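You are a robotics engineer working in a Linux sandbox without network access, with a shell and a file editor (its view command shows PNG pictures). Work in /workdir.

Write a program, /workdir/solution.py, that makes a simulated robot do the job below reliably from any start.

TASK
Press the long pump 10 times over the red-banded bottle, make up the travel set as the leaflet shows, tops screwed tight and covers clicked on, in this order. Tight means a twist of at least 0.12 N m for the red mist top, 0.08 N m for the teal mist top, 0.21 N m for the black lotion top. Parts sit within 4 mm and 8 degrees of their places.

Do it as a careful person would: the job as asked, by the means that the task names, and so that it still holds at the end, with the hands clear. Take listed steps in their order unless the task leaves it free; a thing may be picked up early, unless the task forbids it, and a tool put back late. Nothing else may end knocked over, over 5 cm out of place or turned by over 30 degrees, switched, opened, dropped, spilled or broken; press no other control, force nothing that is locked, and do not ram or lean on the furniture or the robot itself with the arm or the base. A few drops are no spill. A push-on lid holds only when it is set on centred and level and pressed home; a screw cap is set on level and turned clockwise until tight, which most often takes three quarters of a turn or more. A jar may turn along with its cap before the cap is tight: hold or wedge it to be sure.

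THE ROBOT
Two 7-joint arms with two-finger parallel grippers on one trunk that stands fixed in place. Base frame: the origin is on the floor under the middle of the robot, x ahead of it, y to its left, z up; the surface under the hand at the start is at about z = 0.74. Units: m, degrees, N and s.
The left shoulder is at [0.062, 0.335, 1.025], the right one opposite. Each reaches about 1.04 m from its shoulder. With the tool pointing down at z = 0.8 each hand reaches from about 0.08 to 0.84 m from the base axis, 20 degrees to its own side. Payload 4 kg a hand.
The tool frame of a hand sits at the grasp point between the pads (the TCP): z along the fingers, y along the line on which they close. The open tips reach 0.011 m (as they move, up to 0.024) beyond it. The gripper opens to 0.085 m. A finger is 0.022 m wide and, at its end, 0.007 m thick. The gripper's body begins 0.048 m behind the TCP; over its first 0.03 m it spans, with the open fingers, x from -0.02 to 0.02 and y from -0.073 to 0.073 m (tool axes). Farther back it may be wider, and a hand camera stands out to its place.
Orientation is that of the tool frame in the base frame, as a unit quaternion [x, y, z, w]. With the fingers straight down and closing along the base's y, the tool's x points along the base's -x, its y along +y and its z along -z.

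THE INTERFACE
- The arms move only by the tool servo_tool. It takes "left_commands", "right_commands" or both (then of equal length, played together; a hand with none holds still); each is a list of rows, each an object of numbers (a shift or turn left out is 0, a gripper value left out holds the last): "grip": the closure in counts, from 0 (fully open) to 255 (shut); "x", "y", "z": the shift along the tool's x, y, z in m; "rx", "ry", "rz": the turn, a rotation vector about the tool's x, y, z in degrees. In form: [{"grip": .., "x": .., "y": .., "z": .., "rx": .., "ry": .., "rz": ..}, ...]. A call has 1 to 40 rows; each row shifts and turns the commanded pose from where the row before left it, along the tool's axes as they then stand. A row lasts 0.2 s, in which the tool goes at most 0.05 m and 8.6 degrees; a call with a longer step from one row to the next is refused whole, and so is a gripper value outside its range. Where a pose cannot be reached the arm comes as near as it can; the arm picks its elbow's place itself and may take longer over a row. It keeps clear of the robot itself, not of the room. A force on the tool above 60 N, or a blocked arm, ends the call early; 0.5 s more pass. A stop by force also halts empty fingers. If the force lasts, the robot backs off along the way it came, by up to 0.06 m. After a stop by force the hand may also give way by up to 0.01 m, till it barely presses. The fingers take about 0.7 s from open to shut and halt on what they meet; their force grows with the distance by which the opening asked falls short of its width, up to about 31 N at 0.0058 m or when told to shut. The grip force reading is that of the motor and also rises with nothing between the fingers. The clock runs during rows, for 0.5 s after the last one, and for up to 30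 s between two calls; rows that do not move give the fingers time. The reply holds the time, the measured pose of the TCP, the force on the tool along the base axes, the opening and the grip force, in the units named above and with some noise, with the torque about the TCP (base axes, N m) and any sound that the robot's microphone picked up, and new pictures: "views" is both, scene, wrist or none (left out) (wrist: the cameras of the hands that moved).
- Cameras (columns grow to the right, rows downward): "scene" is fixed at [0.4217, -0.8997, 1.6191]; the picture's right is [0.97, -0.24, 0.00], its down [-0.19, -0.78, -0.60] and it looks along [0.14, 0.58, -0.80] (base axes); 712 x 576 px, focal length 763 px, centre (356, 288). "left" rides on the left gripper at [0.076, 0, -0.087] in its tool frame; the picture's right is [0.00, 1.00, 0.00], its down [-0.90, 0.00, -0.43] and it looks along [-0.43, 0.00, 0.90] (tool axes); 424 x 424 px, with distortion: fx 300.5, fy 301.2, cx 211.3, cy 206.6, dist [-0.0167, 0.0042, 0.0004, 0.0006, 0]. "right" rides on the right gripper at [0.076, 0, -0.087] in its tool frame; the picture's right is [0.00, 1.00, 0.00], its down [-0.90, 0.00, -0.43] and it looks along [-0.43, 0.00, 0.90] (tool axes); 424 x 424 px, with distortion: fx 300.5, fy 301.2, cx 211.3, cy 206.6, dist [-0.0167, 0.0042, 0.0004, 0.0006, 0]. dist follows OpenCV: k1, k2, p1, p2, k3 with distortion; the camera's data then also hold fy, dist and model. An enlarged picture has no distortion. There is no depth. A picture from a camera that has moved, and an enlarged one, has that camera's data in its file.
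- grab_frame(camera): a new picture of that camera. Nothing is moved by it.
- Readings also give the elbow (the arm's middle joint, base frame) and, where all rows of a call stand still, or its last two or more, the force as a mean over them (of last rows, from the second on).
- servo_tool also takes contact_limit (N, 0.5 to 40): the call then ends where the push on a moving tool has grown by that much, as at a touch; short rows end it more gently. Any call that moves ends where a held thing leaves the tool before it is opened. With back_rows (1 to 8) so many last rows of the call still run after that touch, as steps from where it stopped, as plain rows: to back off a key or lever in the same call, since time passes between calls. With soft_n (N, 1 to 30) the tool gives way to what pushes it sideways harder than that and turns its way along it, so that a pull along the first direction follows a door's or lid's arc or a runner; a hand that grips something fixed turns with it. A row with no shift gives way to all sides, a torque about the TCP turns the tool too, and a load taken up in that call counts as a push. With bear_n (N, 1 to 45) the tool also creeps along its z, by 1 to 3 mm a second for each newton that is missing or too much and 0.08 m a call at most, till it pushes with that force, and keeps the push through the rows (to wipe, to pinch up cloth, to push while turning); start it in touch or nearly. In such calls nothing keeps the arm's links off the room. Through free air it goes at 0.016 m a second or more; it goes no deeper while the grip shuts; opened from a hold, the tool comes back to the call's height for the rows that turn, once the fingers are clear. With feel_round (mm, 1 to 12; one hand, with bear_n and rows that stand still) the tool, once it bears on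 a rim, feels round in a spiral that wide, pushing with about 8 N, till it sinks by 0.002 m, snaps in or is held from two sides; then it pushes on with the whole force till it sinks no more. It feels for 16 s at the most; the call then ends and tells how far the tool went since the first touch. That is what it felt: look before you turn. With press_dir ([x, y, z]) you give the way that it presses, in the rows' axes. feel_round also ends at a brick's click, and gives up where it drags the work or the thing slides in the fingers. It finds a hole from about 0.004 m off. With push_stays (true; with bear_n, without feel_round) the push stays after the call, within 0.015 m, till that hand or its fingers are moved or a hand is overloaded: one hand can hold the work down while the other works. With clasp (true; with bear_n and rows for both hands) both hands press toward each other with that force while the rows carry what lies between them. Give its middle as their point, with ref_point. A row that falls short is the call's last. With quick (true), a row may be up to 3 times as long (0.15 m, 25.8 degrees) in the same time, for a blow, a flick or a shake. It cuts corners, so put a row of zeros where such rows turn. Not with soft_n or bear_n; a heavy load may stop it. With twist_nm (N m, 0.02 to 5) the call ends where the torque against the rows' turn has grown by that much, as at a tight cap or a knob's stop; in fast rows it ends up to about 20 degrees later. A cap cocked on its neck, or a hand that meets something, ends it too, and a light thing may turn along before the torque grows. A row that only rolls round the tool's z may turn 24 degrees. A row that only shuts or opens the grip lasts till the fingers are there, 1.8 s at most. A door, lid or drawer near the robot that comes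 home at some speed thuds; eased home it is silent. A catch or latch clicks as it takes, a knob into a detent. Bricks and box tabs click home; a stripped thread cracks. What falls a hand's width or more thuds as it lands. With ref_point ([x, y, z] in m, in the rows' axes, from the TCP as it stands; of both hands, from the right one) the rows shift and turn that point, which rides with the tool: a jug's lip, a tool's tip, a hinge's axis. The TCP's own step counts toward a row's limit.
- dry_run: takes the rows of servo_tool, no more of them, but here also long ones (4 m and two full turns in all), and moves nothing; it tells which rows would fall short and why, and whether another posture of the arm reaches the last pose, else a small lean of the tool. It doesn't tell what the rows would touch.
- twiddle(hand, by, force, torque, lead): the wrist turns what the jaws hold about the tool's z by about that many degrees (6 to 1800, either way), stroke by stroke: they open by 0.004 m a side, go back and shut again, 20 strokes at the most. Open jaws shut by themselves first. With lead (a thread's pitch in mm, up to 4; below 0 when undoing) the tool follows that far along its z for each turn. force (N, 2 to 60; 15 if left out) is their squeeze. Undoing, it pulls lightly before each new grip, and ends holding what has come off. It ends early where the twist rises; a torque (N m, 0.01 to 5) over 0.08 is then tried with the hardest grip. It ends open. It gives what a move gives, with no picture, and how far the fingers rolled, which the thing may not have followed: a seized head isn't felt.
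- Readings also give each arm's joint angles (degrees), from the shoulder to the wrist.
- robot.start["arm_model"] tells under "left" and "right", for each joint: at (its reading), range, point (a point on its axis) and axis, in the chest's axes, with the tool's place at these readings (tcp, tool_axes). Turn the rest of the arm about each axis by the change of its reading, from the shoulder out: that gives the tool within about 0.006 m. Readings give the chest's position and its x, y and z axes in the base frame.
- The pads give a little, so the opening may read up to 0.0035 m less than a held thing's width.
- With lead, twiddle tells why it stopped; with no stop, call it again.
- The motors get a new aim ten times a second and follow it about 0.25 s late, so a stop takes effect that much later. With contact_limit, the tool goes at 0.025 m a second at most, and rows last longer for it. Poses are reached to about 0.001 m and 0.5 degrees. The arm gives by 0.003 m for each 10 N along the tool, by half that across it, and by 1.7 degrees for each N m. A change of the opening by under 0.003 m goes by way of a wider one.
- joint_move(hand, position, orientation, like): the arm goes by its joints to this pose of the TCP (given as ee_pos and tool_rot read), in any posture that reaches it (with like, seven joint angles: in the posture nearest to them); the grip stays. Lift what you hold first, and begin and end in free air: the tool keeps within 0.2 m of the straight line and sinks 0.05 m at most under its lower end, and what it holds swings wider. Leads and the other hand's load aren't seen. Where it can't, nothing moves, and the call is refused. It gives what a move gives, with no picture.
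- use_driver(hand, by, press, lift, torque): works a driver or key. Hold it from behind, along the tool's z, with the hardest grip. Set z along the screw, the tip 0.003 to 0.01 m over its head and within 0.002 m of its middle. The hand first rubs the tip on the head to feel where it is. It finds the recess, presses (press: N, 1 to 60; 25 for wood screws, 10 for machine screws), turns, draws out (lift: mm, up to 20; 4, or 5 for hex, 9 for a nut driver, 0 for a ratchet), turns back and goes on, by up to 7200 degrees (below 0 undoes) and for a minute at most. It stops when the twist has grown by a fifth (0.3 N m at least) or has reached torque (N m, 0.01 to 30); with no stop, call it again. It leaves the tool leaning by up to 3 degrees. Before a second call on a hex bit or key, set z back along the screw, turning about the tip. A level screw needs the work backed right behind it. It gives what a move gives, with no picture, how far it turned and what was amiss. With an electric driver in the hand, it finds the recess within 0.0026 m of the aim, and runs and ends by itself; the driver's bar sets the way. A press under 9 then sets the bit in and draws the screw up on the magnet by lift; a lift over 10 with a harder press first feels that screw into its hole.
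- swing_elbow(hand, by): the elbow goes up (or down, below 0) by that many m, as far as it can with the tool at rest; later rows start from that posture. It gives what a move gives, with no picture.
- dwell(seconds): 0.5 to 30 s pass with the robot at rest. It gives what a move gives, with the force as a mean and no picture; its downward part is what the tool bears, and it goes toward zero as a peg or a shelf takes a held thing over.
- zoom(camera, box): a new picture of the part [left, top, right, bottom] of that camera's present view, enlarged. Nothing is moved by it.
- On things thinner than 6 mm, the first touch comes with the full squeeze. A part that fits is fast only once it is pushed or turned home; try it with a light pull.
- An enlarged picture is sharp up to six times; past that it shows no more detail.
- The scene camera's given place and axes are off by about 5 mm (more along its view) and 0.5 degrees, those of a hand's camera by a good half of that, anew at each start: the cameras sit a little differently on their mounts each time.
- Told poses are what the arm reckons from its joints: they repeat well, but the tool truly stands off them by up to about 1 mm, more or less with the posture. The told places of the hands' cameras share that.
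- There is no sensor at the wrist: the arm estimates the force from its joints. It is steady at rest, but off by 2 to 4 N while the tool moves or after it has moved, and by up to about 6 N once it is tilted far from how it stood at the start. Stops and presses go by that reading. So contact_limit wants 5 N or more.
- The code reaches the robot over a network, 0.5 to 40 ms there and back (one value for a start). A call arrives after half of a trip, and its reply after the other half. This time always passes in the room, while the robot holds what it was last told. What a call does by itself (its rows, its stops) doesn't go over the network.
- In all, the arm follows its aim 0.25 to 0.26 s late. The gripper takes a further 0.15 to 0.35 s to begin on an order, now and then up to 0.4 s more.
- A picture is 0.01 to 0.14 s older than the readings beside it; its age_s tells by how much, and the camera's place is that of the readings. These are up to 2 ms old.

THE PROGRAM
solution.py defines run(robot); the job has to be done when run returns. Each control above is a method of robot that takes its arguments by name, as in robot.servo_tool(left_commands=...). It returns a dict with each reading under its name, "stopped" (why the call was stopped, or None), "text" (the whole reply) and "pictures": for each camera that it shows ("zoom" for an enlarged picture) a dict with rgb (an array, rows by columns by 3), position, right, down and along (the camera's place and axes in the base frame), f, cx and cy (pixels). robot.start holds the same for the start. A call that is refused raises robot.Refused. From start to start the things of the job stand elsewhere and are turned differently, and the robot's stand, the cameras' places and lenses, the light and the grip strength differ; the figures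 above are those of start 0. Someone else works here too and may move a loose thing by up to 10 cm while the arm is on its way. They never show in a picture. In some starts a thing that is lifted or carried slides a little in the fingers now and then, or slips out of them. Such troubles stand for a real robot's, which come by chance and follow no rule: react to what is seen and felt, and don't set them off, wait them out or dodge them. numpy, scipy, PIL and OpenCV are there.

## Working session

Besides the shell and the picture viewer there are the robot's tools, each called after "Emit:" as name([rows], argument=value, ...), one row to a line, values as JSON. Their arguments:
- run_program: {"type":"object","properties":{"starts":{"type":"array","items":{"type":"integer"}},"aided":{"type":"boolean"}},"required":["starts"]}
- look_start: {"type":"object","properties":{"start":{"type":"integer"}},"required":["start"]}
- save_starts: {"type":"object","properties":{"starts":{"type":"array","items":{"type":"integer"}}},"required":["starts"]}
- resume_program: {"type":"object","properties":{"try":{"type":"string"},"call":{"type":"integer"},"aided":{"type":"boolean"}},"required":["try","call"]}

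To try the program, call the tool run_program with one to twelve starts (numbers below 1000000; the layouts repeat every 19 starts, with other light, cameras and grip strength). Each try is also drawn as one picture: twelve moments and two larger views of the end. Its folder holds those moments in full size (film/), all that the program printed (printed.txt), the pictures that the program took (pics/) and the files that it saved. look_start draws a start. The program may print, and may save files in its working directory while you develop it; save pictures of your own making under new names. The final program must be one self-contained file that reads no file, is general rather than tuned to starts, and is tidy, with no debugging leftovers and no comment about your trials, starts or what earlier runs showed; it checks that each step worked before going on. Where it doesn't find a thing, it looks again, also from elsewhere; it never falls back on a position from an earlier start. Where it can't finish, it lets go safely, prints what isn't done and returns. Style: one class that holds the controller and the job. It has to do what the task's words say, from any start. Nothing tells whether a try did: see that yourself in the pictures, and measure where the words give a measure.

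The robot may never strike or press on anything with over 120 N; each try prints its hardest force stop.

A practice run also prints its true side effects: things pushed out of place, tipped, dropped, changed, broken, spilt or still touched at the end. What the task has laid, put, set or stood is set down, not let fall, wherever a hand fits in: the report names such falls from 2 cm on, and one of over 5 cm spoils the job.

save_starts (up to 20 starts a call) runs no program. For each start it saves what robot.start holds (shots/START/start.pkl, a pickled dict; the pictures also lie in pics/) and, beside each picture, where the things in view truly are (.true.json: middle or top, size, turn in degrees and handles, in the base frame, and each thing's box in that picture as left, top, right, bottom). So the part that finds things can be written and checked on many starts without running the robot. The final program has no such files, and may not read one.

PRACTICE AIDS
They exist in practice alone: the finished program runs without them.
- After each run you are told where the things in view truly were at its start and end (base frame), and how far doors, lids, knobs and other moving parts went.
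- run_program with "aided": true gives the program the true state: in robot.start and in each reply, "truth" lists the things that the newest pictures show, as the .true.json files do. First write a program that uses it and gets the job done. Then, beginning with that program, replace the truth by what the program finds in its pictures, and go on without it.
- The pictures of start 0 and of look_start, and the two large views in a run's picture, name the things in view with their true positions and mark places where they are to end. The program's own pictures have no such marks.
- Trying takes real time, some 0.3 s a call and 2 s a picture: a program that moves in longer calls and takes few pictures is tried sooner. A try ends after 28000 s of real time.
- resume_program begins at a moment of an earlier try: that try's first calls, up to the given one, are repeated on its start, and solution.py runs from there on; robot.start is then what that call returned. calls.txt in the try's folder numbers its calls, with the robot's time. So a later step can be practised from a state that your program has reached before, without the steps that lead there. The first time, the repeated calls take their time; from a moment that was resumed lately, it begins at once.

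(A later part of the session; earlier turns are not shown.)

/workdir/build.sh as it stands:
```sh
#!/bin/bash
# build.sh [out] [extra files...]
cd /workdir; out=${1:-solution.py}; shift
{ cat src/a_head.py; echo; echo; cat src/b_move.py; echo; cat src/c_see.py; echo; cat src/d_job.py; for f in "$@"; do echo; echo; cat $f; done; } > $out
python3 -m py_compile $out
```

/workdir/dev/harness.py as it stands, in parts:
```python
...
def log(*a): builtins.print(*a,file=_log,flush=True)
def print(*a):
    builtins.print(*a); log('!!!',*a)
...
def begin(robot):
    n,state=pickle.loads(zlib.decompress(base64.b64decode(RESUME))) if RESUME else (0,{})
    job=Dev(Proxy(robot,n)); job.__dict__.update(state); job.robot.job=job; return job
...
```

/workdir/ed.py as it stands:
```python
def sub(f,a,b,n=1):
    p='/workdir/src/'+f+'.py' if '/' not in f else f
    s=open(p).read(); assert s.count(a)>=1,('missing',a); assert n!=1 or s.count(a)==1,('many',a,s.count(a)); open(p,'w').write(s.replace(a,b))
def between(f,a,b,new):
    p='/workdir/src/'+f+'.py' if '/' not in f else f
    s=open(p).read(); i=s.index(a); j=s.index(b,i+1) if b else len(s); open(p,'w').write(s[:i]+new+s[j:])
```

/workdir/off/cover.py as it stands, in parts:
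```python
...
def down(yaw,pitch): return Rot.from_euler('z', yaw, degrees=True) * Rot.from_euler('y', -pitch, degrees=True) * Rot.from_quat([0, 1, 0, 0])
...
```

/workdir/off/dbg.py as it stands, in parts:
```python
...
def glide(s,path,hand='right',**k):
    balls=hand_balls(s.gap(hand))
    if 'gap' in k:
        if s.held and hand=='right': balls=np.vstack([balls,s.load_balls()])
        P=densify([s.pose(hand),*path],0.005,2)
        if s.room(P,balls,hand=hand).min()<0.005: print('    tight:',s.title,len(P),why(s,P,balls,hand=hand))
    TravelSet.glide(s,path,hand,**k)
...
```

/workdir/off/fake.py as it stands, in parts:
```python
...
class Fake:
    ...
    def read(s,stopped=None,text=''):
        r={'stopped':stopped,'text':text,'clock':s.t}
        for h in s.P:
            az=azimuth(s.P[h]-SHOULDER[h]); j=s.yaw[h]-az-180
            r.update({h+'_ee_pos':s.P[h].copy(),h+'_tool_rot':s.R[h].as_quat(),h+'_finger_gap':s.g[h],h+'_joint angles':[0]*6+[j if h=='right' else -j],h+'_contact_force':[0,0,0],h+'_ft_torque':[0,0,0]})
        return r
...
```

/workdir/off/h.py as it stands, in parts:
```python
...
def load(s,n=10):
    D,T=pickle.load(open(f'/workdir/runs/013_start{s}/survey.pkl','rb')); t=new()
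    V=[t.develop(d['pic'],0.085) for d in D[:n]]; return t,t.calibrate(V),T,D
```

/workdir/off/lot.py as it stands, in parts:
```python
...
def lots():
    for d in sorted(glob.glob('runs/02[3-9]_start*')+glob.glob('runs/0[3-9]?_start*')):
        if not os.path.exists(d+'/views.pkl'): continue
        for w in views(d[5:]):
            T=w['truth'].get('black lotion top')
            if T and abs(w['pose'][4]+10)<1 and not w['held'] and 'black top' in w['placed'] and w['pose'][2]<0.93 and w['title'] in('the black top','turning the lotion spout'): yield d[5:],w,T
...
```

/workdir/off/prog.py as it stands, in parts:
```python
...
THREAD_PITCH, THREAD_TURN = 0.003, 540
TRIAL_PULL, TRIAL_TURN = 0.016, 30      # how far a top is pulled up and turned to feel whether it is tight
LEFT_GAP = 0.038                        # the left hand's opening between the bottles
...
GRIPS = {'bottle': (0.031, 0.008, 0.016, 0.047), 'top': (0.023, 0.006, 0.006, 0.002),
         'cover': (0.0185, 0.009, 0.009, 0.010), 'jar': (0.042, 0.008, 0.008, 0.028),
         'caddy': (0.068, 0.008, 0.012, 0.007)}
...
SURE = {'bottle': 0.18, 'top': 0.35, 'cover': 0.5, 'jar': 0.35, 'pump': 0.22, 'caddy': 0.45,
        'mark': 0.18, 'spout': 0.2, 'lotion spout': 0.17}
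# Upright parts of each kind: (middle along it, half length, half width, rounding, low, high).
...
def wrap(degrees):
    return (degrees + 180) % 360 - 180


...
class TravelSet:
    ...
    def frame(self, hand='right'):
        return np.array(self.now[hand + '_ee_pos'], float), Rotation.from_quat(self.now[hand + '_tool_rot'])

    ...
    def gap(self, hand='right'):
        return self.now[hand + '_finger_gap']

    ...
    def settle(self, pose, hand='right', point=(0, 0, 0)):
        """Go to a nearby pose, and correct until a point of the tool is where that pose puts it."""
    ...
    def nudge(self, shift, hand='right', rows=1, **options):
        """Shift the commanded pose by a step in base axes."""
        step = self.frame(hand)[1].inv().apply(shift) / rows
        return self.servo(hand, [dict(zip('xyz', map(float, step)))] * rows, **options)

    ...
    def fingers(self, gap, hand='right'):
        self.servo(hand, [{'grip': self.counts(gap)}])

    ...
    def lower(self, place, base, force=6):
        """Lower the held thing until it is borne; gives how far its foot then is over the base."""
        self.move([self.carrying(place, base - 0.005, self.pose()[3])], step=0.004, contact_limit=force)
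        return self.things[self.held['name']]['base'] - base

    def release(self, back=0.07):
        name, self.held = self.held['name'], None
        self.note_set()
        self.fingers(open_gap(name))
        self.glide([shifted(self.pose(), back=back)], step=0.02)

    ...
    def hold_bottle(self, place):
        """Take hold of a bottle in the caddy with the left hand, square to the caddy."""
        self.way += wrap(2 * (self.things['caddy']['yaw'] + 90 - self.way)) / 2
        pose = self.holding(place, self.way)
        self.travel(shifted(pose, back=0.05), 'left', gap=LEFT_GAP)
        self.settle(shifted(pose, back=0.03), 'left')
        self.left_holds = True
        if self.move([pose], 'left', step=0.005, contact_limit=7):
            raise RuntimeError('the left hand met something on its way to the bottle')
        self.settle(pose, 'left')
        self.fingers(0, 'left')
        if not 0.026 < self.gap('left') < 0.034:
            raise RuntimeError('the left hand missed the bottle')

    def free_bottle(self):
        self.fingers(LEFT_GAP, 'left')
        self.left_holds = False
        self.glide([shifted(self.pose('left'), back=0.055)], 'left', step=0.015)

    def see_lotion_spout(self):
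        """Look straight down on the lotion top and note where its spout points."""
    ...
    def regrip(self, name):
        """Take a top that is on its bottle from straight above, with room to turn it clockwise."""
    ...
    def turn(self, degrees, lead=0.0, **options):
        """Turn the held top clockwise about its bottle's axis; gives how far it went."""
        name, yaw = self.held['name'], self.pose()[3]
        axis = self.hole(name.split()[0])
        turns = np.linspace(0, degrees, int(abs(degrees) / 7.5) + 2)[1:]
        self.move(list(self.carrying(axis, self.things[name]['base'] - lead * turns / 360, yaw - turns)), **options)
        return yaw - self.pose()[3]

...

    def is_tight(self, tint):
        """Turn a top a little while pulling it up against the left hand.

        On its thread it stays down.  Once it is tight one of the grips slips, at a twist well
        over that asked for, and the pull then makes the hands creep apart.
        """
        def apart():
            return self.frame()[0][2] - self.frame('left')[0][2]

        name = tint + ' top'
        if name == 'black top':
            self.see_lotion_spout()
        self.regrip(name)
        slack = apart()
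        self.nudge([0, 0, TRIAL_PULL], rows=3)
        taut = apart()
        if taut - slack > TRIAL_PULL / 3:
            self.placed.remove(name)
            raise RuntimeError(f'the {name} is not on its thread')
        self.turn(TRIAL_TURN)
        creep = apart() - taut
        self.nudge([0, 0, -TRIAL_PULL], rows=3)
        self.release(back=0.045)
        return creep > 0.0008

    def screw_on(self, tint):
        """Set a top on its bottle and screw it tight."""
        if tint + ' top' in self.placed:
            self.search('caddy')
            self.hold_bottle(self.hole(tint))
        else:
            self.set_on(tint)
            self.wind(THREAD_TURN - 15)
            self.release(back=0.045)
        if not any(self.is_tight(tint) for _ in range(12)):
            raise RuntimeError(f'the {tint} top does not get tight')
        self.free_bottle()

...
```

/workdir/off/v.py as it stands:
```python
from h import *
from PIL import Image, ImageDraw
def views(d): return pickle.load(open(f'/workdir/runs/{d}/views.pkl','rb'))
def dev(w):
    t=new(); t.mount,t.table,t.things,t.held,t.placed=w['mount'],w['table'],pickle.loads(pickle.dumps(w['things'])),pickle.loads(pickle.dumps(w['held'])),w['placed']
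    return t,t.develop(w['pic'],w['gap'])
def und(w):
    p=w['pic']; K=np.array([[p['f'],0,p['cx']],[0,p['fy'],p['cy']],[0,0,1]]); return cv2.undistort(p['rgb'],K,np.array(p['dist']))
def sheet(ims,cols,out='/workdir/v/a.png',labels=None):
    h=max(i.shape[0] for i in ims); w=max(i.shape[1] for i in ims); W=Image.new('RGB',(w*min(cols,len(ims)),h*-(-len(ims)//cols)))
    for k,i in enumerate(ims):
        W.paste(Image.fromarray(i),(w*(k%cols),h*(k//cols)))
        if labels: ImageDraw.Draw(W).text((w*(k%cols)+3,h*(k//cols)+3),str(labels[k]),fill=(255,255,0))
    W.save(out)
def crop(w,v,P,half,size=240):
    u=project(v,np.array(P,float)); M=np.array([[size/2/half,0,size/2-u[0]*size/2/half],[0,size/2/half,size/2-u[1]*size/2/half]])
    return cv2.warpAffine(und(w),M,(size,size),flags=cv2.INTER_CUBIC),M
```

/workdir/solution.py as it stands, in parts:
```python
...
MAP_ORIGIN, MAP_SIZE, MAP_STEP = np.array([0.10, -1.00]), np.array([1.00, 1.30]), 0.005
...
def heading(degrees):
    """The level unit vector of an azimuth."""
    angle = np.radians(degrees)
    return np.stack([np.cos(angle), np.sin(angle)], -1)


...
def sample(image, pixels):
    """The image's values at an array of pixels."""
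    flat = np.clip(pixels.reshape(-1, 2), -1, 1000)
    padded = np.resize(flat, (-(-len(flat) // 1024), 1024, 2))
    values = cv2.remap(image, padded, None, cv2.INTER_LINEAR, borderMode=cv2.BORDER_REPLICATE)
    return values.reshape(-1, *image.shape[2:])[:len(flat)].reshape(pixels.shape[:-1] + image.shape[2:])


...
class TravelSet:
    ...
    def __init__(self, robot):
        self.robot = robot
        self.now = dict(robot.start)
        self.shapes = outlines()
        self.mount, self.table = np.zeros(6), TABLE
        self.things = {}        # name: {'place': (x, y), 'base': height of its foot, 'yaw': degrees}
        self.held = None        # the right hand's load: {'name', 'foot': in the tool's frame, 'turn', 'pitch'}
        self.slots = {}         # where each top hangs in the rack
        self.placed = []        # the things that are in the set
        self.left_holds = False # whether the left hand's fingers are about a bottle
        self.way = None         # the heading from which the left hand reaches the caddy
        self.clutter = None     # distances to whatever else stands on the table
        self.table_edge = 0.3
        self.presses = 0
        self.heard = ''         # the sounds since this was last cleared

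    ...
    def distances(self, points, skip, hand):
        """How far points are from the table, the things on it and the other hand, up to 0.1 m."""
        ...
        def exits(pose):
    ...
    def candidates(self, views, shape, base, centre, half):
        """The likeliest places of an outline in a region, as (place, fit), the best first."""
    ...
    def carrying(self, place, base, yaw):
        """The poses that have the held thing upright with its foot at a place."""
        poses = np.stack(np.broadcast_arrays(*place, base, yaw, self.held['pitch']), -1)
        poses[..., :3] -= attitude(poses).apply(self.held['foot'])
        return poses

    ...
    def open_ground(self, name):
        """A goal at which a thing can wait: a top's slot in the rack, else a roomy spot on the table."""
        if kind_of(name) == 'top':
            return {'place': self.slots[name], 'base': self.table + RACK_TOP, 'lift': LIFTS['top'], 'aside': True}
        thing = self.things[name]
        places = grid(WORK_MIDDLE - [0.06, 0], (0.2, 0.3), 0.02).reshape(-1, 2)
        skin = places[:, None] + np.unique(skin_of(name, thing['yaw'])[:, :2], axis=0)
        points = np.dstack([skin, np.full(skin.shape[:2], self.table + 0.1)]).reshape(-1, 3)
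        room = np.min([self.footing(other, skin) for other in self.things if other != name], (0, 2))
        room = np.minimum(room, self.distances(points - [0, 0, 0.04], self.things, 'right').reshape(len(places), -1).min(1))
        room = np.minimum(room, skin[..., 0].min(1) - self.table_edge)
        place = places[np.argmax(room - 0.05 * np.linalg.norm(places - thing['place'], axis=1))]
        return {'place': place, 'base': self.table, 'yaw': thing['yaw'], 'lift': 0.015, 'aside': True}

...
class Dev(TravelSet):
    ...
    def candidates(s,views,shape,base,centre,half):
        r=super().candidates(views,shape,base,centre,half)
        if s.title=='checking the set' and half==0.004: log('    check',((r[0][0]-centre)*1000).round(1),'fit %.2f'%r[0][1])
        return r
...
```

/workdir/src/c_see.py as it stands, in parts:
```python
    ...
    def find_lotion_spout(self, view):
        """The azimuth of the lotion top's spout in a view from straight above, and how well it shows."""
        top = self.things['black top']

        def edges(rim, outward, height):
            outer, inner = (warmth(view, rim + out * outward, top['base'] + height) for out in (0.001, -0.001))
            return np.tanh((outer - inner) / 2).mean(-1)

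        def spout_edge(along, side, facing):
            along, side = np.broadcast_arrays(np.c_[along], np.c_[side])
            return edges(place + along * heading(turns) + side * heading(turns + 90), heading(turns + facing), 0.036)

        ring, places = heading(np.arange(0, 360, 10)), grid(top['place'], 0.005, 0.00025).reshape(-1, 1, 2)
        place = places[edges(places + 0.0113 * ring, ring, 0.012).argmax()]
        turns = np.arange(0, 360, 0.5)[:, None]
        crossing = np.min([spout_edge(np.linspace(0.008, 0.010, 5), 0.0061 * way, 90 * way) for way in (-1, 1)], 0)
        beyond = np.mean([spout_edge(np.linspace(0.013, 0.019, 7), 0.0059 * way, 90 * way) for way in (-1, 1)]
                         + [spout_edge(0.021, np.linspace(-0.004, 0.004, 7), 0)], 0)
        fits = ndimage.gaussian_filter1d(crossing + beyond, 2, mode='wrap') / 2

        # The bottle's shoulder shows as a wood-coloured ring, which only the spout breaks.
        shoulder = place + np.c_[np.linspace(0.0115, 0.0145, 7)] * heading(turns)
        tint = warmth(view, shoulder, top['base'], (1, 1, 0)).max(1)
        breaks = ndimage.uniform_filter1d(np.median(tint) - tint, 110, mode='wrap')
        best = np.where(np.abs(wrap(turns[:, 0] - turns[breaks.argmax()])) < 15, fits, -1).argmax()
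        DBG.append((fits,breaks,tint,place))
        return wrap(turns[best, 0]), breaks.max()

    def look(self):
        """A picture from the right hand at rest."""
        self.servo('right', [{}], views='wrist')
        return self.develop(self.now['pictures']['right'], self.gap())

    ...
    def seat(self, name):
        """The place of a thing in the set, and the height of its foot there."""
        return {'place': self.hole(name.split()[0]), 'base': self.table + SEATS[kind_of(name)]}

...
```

View /workdir/v/a.png

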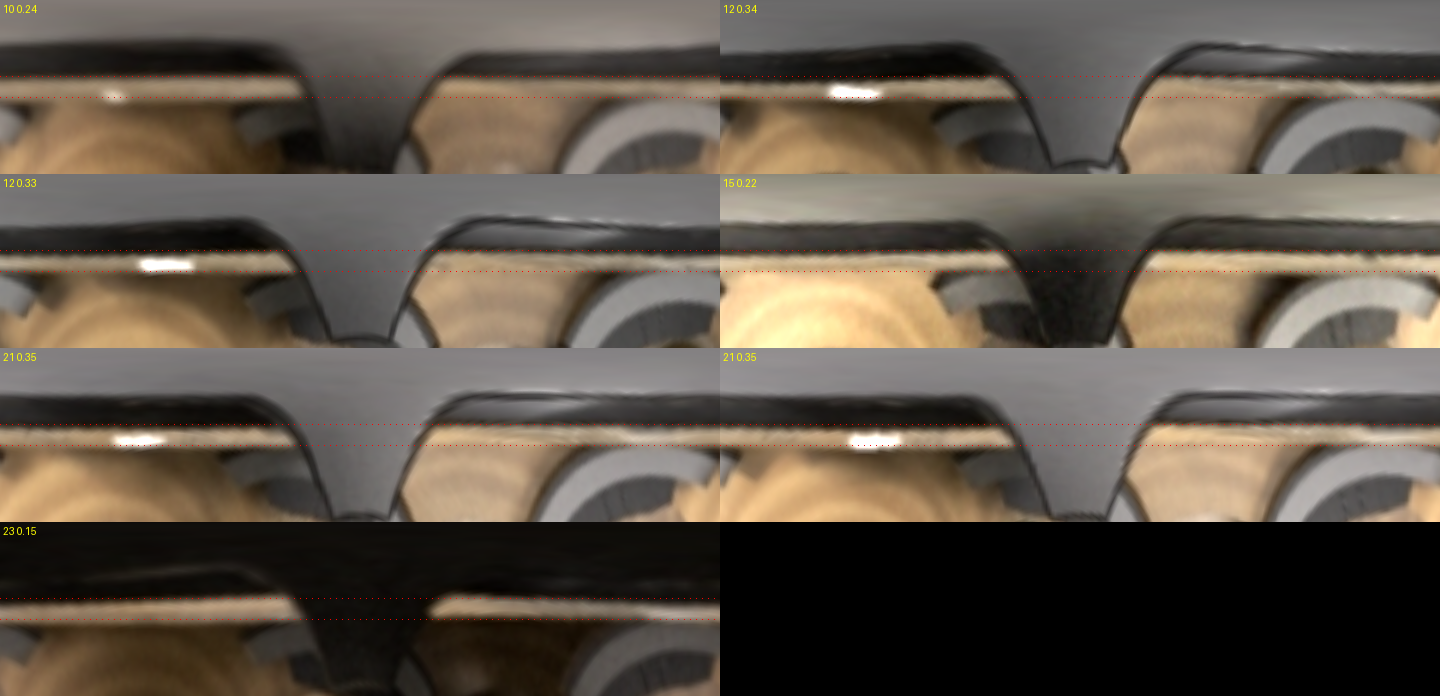

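```bash
cd /workdir; export PYTHONPATH=$PYTHONPATH:off OMP_NUM_THREADS=1; python3 - <<'E'
from ed import *
between('c_see',"        breaks = ndimage.uniform_filter1d","    def look(self)",'''        both = fits + 2 * ndimage.uniform_filter1d(np.median(tint) - tint, 110, mode='wrap')
        near = np.abs(wrap(turns - turns[both.argmax()])[:, 0]) < 8
        return wrap(turns[np.where(near, fits, -1).argmax(), 0]), both.max()

''')
sub('a_head',"'lotion spout': 0.17","'lotion spout': 0.5")
between('d_job',"    def is_tight(self, tint):","    def screw_on(",'''    def is_tight(self, tint):
        """Turn a top a little while pulling it up against the left hand.

        On its thread it stays down.  Once it is tight one of the grips slips, at a twist well
        over that asked for, and the pull then makes the hands creep apart.
        """
        def apart():
            return self.frame()[0][2] - self.frame('left')[0][2]

        name = tint + ' top'
        if name == 'black top':
            self.see_lotion_spout()
        self.regrip(name)
        slack = apart()
        firm = not self.nudge([0, 0, TRIAL_PULL], rows=3) and apart() - slack < 0.002
        taut = apart()
        if firm:
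            self.turn(TRIAL_TURN)
        creep = apart() - taut
        firm = firm and not self.now['stopped'] and creep < 0.0035
        if firm:
            self.nudge([0, 0, -TRIAL_PULL], rows=3)
        elif self.gap() > GRIPS['top'][0] - 0.002:
            self.reseat(name)
        self.release(back=0.045)
        return firm and creep > 0.0008

    def reseat(self, name):
        """Let down a top that has come up, with or without its bottle, and screw it on a little."""
        self.fingers(LEFT_GAP, 'left')
        self.lower(**self.seat(name))
        self.clasp_bottle()
        self.turn(TRIAL_TURN, THREAD_PITCH)

''')
sub('d_job','''        self.settle(pose, 'left')
        self.fingers(0, 'left')
''','''        self.settle(pose, 'left')
        self.clasp_bottle()

    def clasp_bottle(self):
        self.fingers(0, 'left')
''')
E
cat > off/q.py <<'E'
from v import *
L=pickle.load(open('off/lots.pkl','rb'))
for d,w,T in L:
    t,v=dev(w); r=t.find_lotion_spout(v); print('%s%.1f/%.2f'%(w['title'][1],wrap(r[0]-T['yaw']),r[1]),end=' ')
E
python3 off/q.py; cat off/dbg.py; cat rs.sh; grep -n "== " runs/024_start28/log.txt | head -20
```

```text
h-2.5/0.72 h0.0/0.86 u-0.5/1.09 u-1.0/1.05 h-1.5/0.99 h-0.5/0.96 u-1.0/1.19 u-2.0/1.26 h-3.0/0.82 h-3.0/0.84 u-1.0/1.27 u-2.0/1.20 h-0.5/0.77 u-1.0/1.24 u0.0/1.21 h1.5/0.82 u-2.5/1.01 u-2.5/1.05 h-2.5/0.89 h-0.5/0.93 u-1.5/1.28 h-1.0/0.72 h-7.0/0.94 u-2.0/1.14 u1.0/1.16 u2.5/1.23 h-0.5/0.98 u0.0/1.40 u-1.0/1.28 h-2.0/0.94 h-2.0/0.98 u-1.5/1.27 u-2.5/1.17 u0.5/1.25 u1.0/1.28 h-1.5/0.96 h-3.0/0.96 u-0.5/1.26 u0.5/1.27 h-2.5/0.77 h-4.0/0.76 h-4.0/0.78 h-2.5/0.63 u-2.0/1.17 u-2.0/1.10 u1.5/1.15 u2.5/1.15 h-2.5/0.67 h-2.5/0.72 h0.0/0.90 h-2.0/0.74 u-0.5/1.21 u-1.5/1.14 from fake import *
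def why(s,poses,balls,skip=(),hand='right'):
    poses=np.atleast_2d(poses); r=s.room(poses,balls,skip,hand); i,b=np.unravel_index(r.argmin(),r.shape)
    P=poses[i,:3]+attitude(poses[i]).apply(balls[b,:3]); allof=list(s.things)+['left','right']
    d={n:s.distances(P[None],[m for m in allof if m!=n],hand)[0] for n in allof+['clutter/table']}
    n=min(d,key=lambda k:d[k]+(k!='clutter/table')*1e-9)
    return 'room %.1f pose %d %s ball %s vs %s strain %.2f'%(r.min()*1000,i,poses[i].round(3),balls[b].round(3),n,s.strain(poses,hand).max())
g0=Off.glide
def glide(s,path,hand='right',**k):
    balls=hand_balls(s.gap(hand))
    if 'gap' in k:
        if s.held and hand=='right': balls=np.vstack([balls,s.load_balls()])
        P=densify([s.pose(hand),*path],0.005,2)
        if s.room(P,balls,hand=hand).min()<0.005: print('    tight:',s.title,len(P),why(s,P,balls,hand=hand))
    TravelSet.glide(s,path,hand,**k)
Off.glide=glide
def route(s,goal,hand,gap):
    r=TravelSet.route(s,goal,hand,gap)
    if r is None:
        balls=hand_balls(max(s.gap(hand),gap or 0))
        if s.held and hand=='right': balls=np.vstack([balls,s.load_balls()])
        s.nr=getattr(s,'nr',0)+1
        if s.nr<3: print('    no route:',s.title,'FROM',why(s,s.pose(hand),balls,hand=hand),'\n        TO',why(s,goal,balls,hand=hand))
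    return r
Off.route=route
if __name__=='__main__':
    for s in sys.argv[1:]: print(s); trial(*cached(s))
#!/bin/bash
# rs.sh rundir step last [extra]: build a dev solution that resumes at a saved step; prints the call number
python3 - "$@" <<'P'
import sys,pickle,zlib,base64,subprocess
d,i,last=sys.argv[1],int(sys.argv[2]),int(sys.argv[3])
raw=open(f'runs/{d}/state{i:02d}.pkl','rb').read()
open('dev/resume.py','w').write(f"\nFIRST,LAST,RESUME={i},{last},{base64.b64encode(zlib.compress(raw))!r}\n")
subprocess.run(['./build.sh','solution.py','dev/harness.py','dev/resume.py']+sys.argv[4:])
print('call',pickle.loads(raw)[0])
P
1:== 0 looking over the table  call 0 clock 0.0
38:== 1 filling the red bottle  call 24 clock 33.0
103:== 2 placing the caddy  call 87 clock 146.5
124:== 3 the red bottle  call 104 clock 169.0
138:== 3 the red bottle  call 116 clock 182.7
152:== 3 the red bottle  call 129 clock 202.7
179:== 4 the teal bottle  call 152 clock 233.5
203:== 5 the black bottle  call 172 clock 261.6
228:== 6 bringing the left hand in  call 193 clock 287.9
231:== 7 the red top  call 194 clock 298.5
282:== 7 the red top  call 239 clock 366.9
343:== 7 the red top  call 286 clock 445.4
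417:== 7 the red top  call 345 clock 533.8
```

```bash
cd /workdir; export PYTHONPATH=$PYTHONPATH:off OMP_NUM_THREADS=1; python3 off/dbg.py 0 4 2>&1 | tail -8 | cut -c1-200
python3 - <<'E'
import pickle,numpy as np
n,st=pickle.load(open('runs/024_start28/state07.pkl','rb'))
V=[w for w in pickle.load(open('runs/024_start28/views.pkl','rb')) if w['n']<277][-1]
st['things']=V['things']; st['placed']=V['placed']+['red top']; st['held']=None; st['left_holds']=True
st['things']['red top']=dict(place=np.array([0.3641,-0.3789]),base=0.8274,yaw=-24)
print(st['way'],st['things']['caddy'],st['placed'],list(st))
pickle.dump((277,st),open('runs/024_start28/state20.pkl','wb'))
E
cat > dev/x.py <<'E'
def run(robot):
    job=begin(robot); job.title='x'
    job.way += wrap(2 * (job.things['caddy']['yaw'] + 90 - job.way)) / 2
    for i in range(5):
        r=job.is_tight('red'); log('   tight',r)
    job.nudge([0,0,0]); job.free_bottle()
E
./rs.sh 024_start28 20 21 dev/x.py; grep -h "left the tool" runs/*/log.txt | cut -c1-120
```

```text
0
The travel set is made up.
   rb y270 p50>300 | spot [ 0.47 -0.3 ] 30 way -60 | cc y67 p-0>210 | rb y300 p50>290 | tb y30 p0>30 | bb y210 p0>210 | rt y240 p-10 | tt y230 p-10 | bt y175 p-10 | rc y210 p-0>210 | tc y200 p0>200 | 
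   sim 566 s, 342 calls, 48 pics, cpu 9
4
The travel set is made up.
   rb y280 p50>290 | spot [ 0.59 -0.38] -142 way -52 | cc y219 p-0>218 | rb y290 p50>290 | tb y220 p-0>220 | bb y210 p-20>210 | rt y250 p-20 | tt y220 p-10 | bt y184 p-10 | rc y210 p0>210 | tc y140 p0
   sim 562 s, 344 calls, 49 pics, cpu 10
-60 {'place': array([ 0.42931683, -0.34136899]), 'base': np.float64(0.7415588093184118), 'yaw': np.float64(29.944055294189308)} ['red bottle', 'teal bottle', 'black bottle', 'red top'] ['mount', 'table', 'things', 'held', 'slots', 'placed', 'left_holds', 'way', 'clutter', 'table_edge', 'presses', 'heard', 'fits']
call 277
  #119 181.2 r12  [ 0.5874 -0.4196  0.8867] y265.9 p49.7 F [2.0, 1.3, 1.3] Tz -0.08 g 0.0 j [16, 50, 2, 80, 46, 75, 48] 
  #426 638.8 r4  [ 0.5683 -0.3971  0.8682] y94.4 p0.3 F [-0.3, 0.5, 1.3] Tz 0.09 g 0.0 j [27, 52, 66, 89, -49, 72, -39] 
  #43 89.3 r14  [ 0.5275 -0.488   0.8579] y299.6 p50.2 F [-2.0, -2.7, -1.8] Tz 0.34 g 0.0 j [11, 38, 4, 125, 96, 43, 23]
  #523 784.9 r10  [ 0.5548 -0.3478  0.8818] y209.5 p-0.1 F [-2.3, -2.5, 2.0] Tz 0.04 g 0.0 j [21, 38, 37, 92, -26, 59, 5
  #116 182.7 r23  [ 0.6208 -0.4124  0.8773] y290.0 p50.1 F [-2.2, 3.2, 2.4] Tz 0.02 g 0.0 j [46, 55, 51, 96, 17, 36, 83]
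```

Emit:
resume_program(try="024_start28", call=277, aided=true)

```text
start 28: the program ran to its end; ended at 503 s after 58 calls; force stops 0; side effects: none; picture: runs/025_start28/film.png
truly, at the start (base frame, m): long pump middle [0.682, -0.54, 0.94], slid to -0.0 (shut 0.0, open 0.02); red-banded bottle middle [0.669, -0.656, 0.785], turned 36.0 degrees; bamboo caddy middle [0.695, -0.35, 0.755], turned -3.0 degrees; teal-banded bottle middle [0.565, -0.487, 0.785], turned -168.0 degrees; black-banded bottle middle [0.524, -0.407, 0.785], turned 89.0 degrees; balm jar middle [0.478, -0.558, 0.762], turned 89.0 degrees; red mist top middle [0.677, -0.188, 0.794], turned -169.0 degrees; red cover middle [0.559, -0.212, 0.754], turned 11.0 degrees; teal mist top middle [0.686, -0.235, 0.794], turned -169.0 degrees; teal cover middle [0.566, -0.144, 0.754], turned 11.0 degrees; black lotion top middle [0.667, -0.141, 0.793], turned -169.0 degrees; long-spouted pump top middle [0.691, -0.551, 0.829], turned -143.0 degrees; black lotion pump middle [0.662, -0.142, 0.851], slid to -0.0 (shut 0.0, open 0.006); red mist button middle [0.677, -0.188, 0.851], slid to -0.0 (shut 0.0, open 0.005); round sanitiser bottle middle [0.691, -0.551, 0.819], turned -143.0 degrees; teal mist button middle [0.686, -0.235, 0.851], slid to -0.0 (shut 0.0, open 0.005)
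truly, at the end (base frame, m): long pump middle [0.683, -0.54, 0.94], slid to -0.0 (shut 0.0, open 0.02); red-banded bottle middle [0.362, -0.377, 0.791], turned 15.0 degrees; bamboo caddy middle [0.428, -0.341, 0.755], turned 30.0 degrees; teal-banded bottle middle [0.404, -0.353, 0.791], turned -172.0 degrees; black-banded bottle middle [0.447, -0.33, 0.791], turned 89.0 degrees; balm jar middle [0.478, -0.558, 0.762], turned 89.0 degrees; red mist top middle [0.362, -0.377, 0.799], turned -34.0 degrees; red cover middle [0.559, -0.212, 0.754], turned 11.0 degrees; teal mist top middle [0.686, -0.235, 0.794], turned -169.0 degrees; teal cover middle [0.566, -0.144, 0.754], turned 11.0 degrees; black lotion top middle [0.667, -0.141, 0.793], turned -169.0 degrees; red mist button middle [0.362, -0.377, 0.857], slid to -0.0 (shut 0.0, open 0.005); teal mist button middle [0.686, -0.235, 0.851], slid to -0.0 (shut 0.0, open 0.005); long-spouted pump top middle [0.691, -0.551, 0.829], turned -143.0 degrees; drying stand middle [0.677, -0.188, 0.78], turned -79.0 degrees; black lotion pump middle [0.662, -0.142, 0.851], slid to -0.0 (shut 0.0, open 0.006)
truly, parts that move: long pump slides from 0 (shut) to 20 (open) mm: -0 at the start, -0 to 20 on the way, -0 at the end; black lotion pump slides from 0 (shut) to 6 (open) mm: -0 at the start, -0 to -0 on the way, -0 at the end; red mist button slides from 0 (shut) to 5 (open) mm: -0 at the start, -0 to -0 on the way, -0 at the end; teal mist button slides from 0 (shut) to 5 (open) mm: -0 at the start, -0 to -0 on the way, -0 at the end
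```

```bash
cd /workdir; cut -c1-190 runs/025_start28/log.txt | head -50
```

```text
  #279 434.1 r25  [ 0.3637 -0.3793  0.8982] y230.1 p0.4 F [-1.3, -2.4, -0.3] Tz -0.04 g 0.0356 j [36, 17, 56, 125, -19, 46, 82]  
  #280 436.4 r9 conta=7 [ 0.3646 -0.3784  0.8531] y229.5 p-0.1 F [-1.2, -0.2, 1.1] Tz 0.02 g 0.0356 j [29, 24, 50, 129, -29, 40, 92]  
  #281 437.1 r1  [ 0.3642 -0.3782  0.8535] y230.0 p-0.1 F [-0.9, 0.1, 1.0] Tz 0.06 g 0.0356 j [29, 23, 50, 129, -29, 39, 92]  
  #282 437.8 r1  [ 0.3642 -0.3783  0.8535] y230.0 p-0.1 F [-1.2, 0.0, 0.8] Tz 0.05 g 0.0356 j [29, 23, 50, 129, -29, 39, 92]  
  #283 438.5 r1  [ 0.3633 -0.3792  0.8537] y230.0 p-0.1 F [-1.2, 0.4, 0.4] Tz -0.03 g 0.0356 j [29, 23, 50, 129, -29, 39, 92]  
  #284 439.2 r1  [ 0.3634 -0.3792  0.8537] y230.0 p-0.1 F [-1.2, 0.3, 0.5] Tz -0.04 g 0.0356 j [29, 23, 50, 129, -29, 39, 92]  
  #285 440.4 r1  [ 0.364  -0.3791  0.8535] y230.0 p0.0 F [-2.6, -0.4, 1.5] Tz 0.02 g 0.0229 j [29, 23, 50, 129, -29, 39, 92]  
  #286 441.5 r3  [ 0.3643 -0.38    0.8696] y230.0 p-0.0 F [-2.4, -0.9, -3.7] Tz -0.18 g 0.0229 j [32, 21, 52, 128, -25, 41, 88]  
      ~ red-banded bottle [0.364, -0.379, 0.792] -> [0.365, -0.38, 0.807] yaw 28.0 tilt 0
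    pulled 13.50 grip 28.8 28.8
  #287 442.6 l1  [ 0.3576 -0.3677  0.7993] y119.8 p-79.5 F [-0.4, 0.5, -0.2] Tz 0.28 g 0.0387 j [65, 72, -10, 98, -10, -70, 11]  
  #288 444.4 r6 conta=6 [ 0.3639 -0.3789  0.8537] y230.0 p-0.1 F [-2.3, 1.4, 3.1] Tz 0.09 g 0.0229 j [29, 23, 50, 129, -28, 39, 91] stopped in row 6 (right hand): the force on the tool chang
      ~ red-banded bottle [0.364, -0.379, 0.808] -> [0.364, -0.379, 0.792] yaw 28.0 tilt 0
    lower left 0.0002 red top err [0.1 0.3] tilt 0 z [0.753, 0.846]/0.8276 yaw -6.0/-24 (age 0)
  #289 445.5 l1  [ 0.3578 -0.3676  0.7994] y119.9 p-79.5 F [0.5, 0.6, -0.5] Tz 0.37 g 0.0307 j [65, 71, -10, 98, -10, -70, 11]  
  #290 447.0 r5  [ 0.3645 -0.3787  0.8538] y200.3 p0.1 F [-1.7, 3.5, 1.9] Tz 0.32 g 0.0224 j [34, 26, 58, 129, -34, 42, 68]  
    turned 30 creep 0.00 Fz 2.7->1.9 | rel -34 top -6.0 bot 28.0 dz 7.0 tilt 0 => rel -49 top -23.0 bot 26.0 dz 7.0 tilt 0
  #291 448.1 r1  [ 0.3645 -0.3789  0.8528] y200.0 p0.1 F [-2.7, 3.7, 2.0] Tz -0.15 g 0.0356 j [34, 26, 58, 129, -34, 42, 68]  
  #292 449.2 r3  [ 0.3645 -0.3791  0.8978] y200.0 p-0.0 F [-2.5, 0.1, 0.6] Tz -0.07 g 0.0356 j [41, 20, 65, 125, -25, 49, 59]  
    released red top err [0.3 0.2] tilt 0 z [0.752, 0.846]/0.8274 yaw -22.0/-54 (age 0)
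   tight False
  #294 451.4 r8  [ 0.3639 -0.3796  0.8989] y230.1 p0.4 F [-1.9, 0.0, 1.2] Tz 0.09 g 0.0356 j [38, 18, 59, 125, -20, 47, 84]  
  #295 453.9 r10 conta=7 [ 0.3644 -0.3781  0.8537] y229.9 p-0.1 F [-0.8, 1.9, 0.4] Tz -0.16 g 0.0356 j [30, 24, 51, 129, -30, 40, 93]  
  #296 454.6 r1  [ 0.3649 -0.3789  0.8538] y229.9 p-0.2 F [-0.5, 1.4, -0.2] Tz -0.2 g 0.0356 j [30, 24, 51, 129, -30, 39, 92]  
  #297 455.7 r1  [ 0.3647 -0.3787  0.8539] y229.9 p-0.1 F [-1.6, 2.2, 0.2] Tz -0.14 g 0.0224 j [30, 24, 51, 129, -30, 39, 92]  
  #298 456.8 r3  [ 0.3646 -0.3795  0.8656] y229.9 p0.2 F [0.6, -2.4, -14.4] Tz -0.19 g 0.0224 j [33, 22, 55, 128, -28, 41, 90]  
      ~ red-banded bottle [0.364, -0.379, 0.792] -> [0.365, -0.381, 0.803] yaw 27.0 tilt 1
    pulled -0.20 grip 28.9 29.2
  #299 458.3 r5  [ 0.365  -0.3778  0.8665] y200.2 p-0.1 F [-2.2, 1.4, -10.9] Tz 0.14 g 0.0229 j [38, 26, 63, 128, -33, 45, 68]  
    turned 30 creep 2.20 Fz -14.4->-10.9 | rel -49 top -22.0 bot 27.0 dz 8.0 tilt 1 => rel -50 top -35.0 bot 15.0 dz 8.0 tilt 1
  #300 459.4 r3  [ 0.3649 -0.3767  0.8552] y200.0 p-0.0 F [-1.7, 2.1, 3.8] Tz 0.17 g 0.0229 j [35, 27, 60, 129, -36, 44, 70]  
      ~ red-banded bottle [0.363, -0.379, 0.803] -> [0.363, -0.378, 0.792] yaw 15.0 tilt 1
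  #301 460.7 r1  [ 0.3649 -0.378   0.8536] y200.0 p0.1 F [-0.5, 1.2, 1.4] Tz -0.12 g 0.0359 j [35, 27, 60, 129, -36, 43, 70]  
  #302 461.8 r3  [ 0.3651 -0.3779  0.8988] y200.0 p0.2 F [-0.5, 2.8, -0.4] Tz -0.16 g 0.0359 j [44, 22, 69, 125, -27, 50, 61]  
    released red top err [ 1.3 -1.8] tilt 1 z [0.753, 0.847]/0.8274 yaw -34.0/-84 (age 0)
   tight True
  #304 464.0 r8  [ 0.364  -0.3789  0.8985] y229.7 p-0.0 F [-1.4, 1.3, 1.0] Tz 0.04 g 0.0359 j [39, 18, 60, 125, -22, 48, 85]  
  #305 466.3 r9 conta=7 [ 0.3641 -0.3785  0.8533] y230.1 p-0.0 F [-0.2, 0.4, 1.2] Tz 0.05 g 0.0359 j [32, 25, 54, 129, -31, 40, 95]  
  #306 467.0 r1  [ 0.3646 -0.3793  0.854 ] y230.1 p-0.0 F [0.8, 0.4, 1.0] Tz -0.03 g 0.0359 j [32, 24, 54, 129, -31, 40, 94]  
  #307 468.1 r1  [ 0.3632 -0.3778  0.8538] y230.2 p0.0 F [0.4, 2.6, 2.4] Tz 0.05 g 0.0229 j [32, 24, 54, 129, -31, 40, 94]  
  #308 469.2 r3  [ 0.3634 -0.3791  0.8658] y230.2 p0.2 F [-0.3, -2.1, -11.6] Tz -0.01 g 0.0229 j [34, 22, 56, 129, -28, 41, 91]  
      ~ red-banded bottle [0.364, -0.377, 0.792] -> [0.364, -0.379, 0.804] yaw 15.0 tilt 1
    pulled 0.20 grip 28.8 28.6
  #309 470.7 r5  [ 0.3653 -0.3782  0.8672] y200.4 p0.0 F [-0.1, 0.2, -10.8] Tz 0.12 g 0.0229 j [38, 26, 64, 128, -34, 46, 69]  
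    turned 30 creep 1.60 Fz -11.6->-10.8 | rel -49 top -34.0 bot 15.0 dz 7.0 tilt 1 => rel -49 top -34.0 bot 15.0 dz 8.0 tilt 1
  #310 471.8 r3  [ 0.365  -0.3772  0.8556] y200.4 p0.2 F [-2.2, 3.4, 4.5] Tz 0.19 g 0.0229 j [36, 28, 62, 128, -37, 45, 72]  
      ~ red-banded bottle [0.364, -0.379, 0.803] -> [0.364, -0.378, 0.792] yaw 15.0 tilt 0
      ~ IN HAND red mist top [-1.7  1.8  1.8] [0.364, -0.378, 0.799] yaw -34.0 tilt 0
  #311 473.4 r1  [ 0.365 -0.377  0.856] y200.5 p0.1 F [-0.6, -0.2, 0.6] Tz -0.06 g 0.0359 j [36, 28, 62, 128, -37, 45, 72]  
  #312 474.5 r3  [ 0.3648 -0.3776  0.8989] y200.1 p0.1 F [-0.9, 1.7, -0.7] Tz -0.04 g 0.0359 j [46, 22, 71, 126, -27, 50, 62]  
```

```bash
cd /workdir; ./build.sh solution.py; awk 'length>120{print FILENAME":"FNR": "length}' src/*.py; python3 -m pyflakes solution.py 2>&1 | head; python3 - <<'E'
import re,ast
s=open('/workdir/solution.py').read(); t=ast.parse(s)
names=[n.name for n in ast.walk(t) if isinstance(n,ast.FunctionDef)]+[x.id for n in t.body if isinstance(n,ast.Assign) for tt in n.targets for x in ast.walk(tt) if isinstance(x,ast.Name)]
print([n for n in names if len(re.findall(r'\b'+n+r'\b',s))<2])
E
awk 'length>120' src/*.py; cat build.sh
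```

```text
src/b_move.py:212: 126
src/c_see.py:253: 123
src/c_see.py:337: 132
src/d_job.py:127: 124
src/d_job.py:172: 127
python3.13: No module named pyflakes
['run', '__init__']
        pairs = [(cost + more, out, back[::-1]) for (cost, out), (more, back) in itertools.product(exits(start), exits(goal))]
            options = [(place, fit) for shape in shapes for place, fit in self.candidates(views, shape, base, centre, half)
            before, behind = (sample(np.float32(share), np.float32((line + step * heading(yaw) - MAP_ORIGIN) / MAP_STEP)[..., ::-1])
        room = np.minimum(room, self.distances(points - [0, 0, 0.04], self.things, 'right').reshape(len(places), -1).min(1))
        self.glide([self.carrying(goal['place'], max(self.things[name]['base'], goal['base'] + goal['lift']), yaw)], step=0.02)
#!/bin/bash
# build.sh [out] [extra files...]
cd /workdir; out=${1:-solution.py}; shift
{ cat src/a_head.py; echo; echo; cat src/b_move.py; echo; cat src/c_see.py; echo; cat src/d_job.py; for f in "$@"; do echo; echo; cat $f; done; } > $out
python3 -m py_compile $out
```

```bash
cd /workdir; export PYTHONPATH=$PYTHONPATH:off OMP_NUM_THREADS=1; python3 - <<'E'
from ed import *
sub('b_move',"""        pairs = [(cost + more, out, back[::-1]) for (cost, out), (more, back) in itertools.product(exits(start), exits(goal))]
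""","""        pairs = [(cost + more, out, back[::-1])
                 for (cost, out), (more, back) in itertools.product(exits(start), exits(goal))]
""")
sub('c_see',"""            options = [(place, fit) for shape in shapes for place, fit in self.candidates(views, shape, base, centre, half)
""","""            options = [(place, fit) for shape in shapes
                       for place, fit in self.candidates(views, shape, base, centre, half)
""")
sub('c_see',"""            before, behind = (sample(np.float32(share), np.float32((line + step * heading(yaw) - MAP_ORIGIN) / MAP_STEP)[..., ::-1])
                              for step in (-0.008, 0.008))
""","""            sides = [(line + step * heading(yaw) - MAP_ORIGIN) / MAP_STEP for step in (-0.008, 0.008)]
            before, behind = (sample(np.float32(share), np.float32(side)[..., ::-1]) for side in sides)
""")
sub('d_job',"""        points = np.dstack([skin, np.full(skin.shape[:2], self.table + 0.1)]).reshape(-1, 3)
""","""        points = np.dstack([skin, np.full(skin.shape[:2], self.table + 0.06)]).reshape(-1, 3)
""")
sub('d_job',"self.distances(points - [0, 0, 0.04], self.things, 'right')","self.distances(points, self.things, 'right')")
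sub('d_job',"""        self.glide([self.carrying(goal['place'], max(self.things[name]['base'], goal['base'] + goal['lift']), yaw)], step=0.02)
""","""        above = max(self.things[name]['base'], goal['base'] + goal['lift'])
        self.glide([self.carrying(goal['place'], above, yaw)], step=0.02)
""")
sub('a_head',"        self.left_holds = False # whether the left hand's fingers are about a bottle","        self.clasping = False   # whether the left hand's fingers are about a bottle")
sub('d_job',"left_holds","clasping",0)
E
grep -rn left_holds src off/*.py dev/*.py | cut -c1-100; python3 off/dbg.py 1 7 2>&1 | grep -v "^   rb" | cut -c1-200; ./build.sh solution.py; cp solution.py sol_026.py
```

```text
src/b_move.py:13:        self.left_holds = False # whether the left hand's fingers are about a bottl
src/d_job.py:341:        self.left_holds = True
src/d_job.py:354:        self.left_holds = False
src/d_job.py:513:        if self.left_holds:
off/prog.py:273:        self.left_holds = False # whether the left hand's fingers are about a bottle
off/prog.py:1194:        self.left_holds = True
off/prog.py:1207:        self.left_holds = False
off/prog.py:1366:        if self.left_holds:
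1
The travel set is made up.
   sim 575 s, 344 calls, 49 pics, cpu 10
7
/workdir/runs/021_start7 pump 1.2 red bottle 0.8 teal bottle 1.4 black bottle 0.7 jar 1.3 red cover 1.8 teal cover 2.6 red top 0.3 teal top 1.3 black top 1.9 caddy 1.9 True
The travel set is made up.
   sim 573 s, 344 calls, 49 pics, cpu 10
Traceback (most recent call last):
  File "<stdin>", line 23, in <module>
  File "/workdir/ed.py", line 3, in sub
    s=open(p).read(); assert s.count(a)>=1,('missing',a); assert n!=1 or s.count(a)==1,('many',a,s.count(a)); open(p,'w').write(s.replace(a,b))
                             ^^^^^^^^^^^^^
AssertionError: ('missing', "        self.left_holds = False # whether the left hand's fingers are about a bottle")
```

```bash
cd /workdir; export PYTHONPATH=$PYTHONPATH:off OMP_NUM_THREADS=1; python3 - <<'E'
from ed import *
sub('b_move',"        self.left_holds = False # whether the left hand's fingers are about a bottle","        self.clasping = False   # whether the left hand's fingers are about a bottle")
sub('d_job',"left_holds","clasping",0)
E
python3 off/dbg.py 1 2>&1 | grep -v "^   rb" | cut -c1-200; ./build.sh solution.py; cp solution.py sol_026.py; grep -c left_holds solution.py; awk 'length>120' solution.py
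```

```text
1
The travel set is made up.
   sim 575 s, 344 calls, 49 pics, cpu 10
0
```

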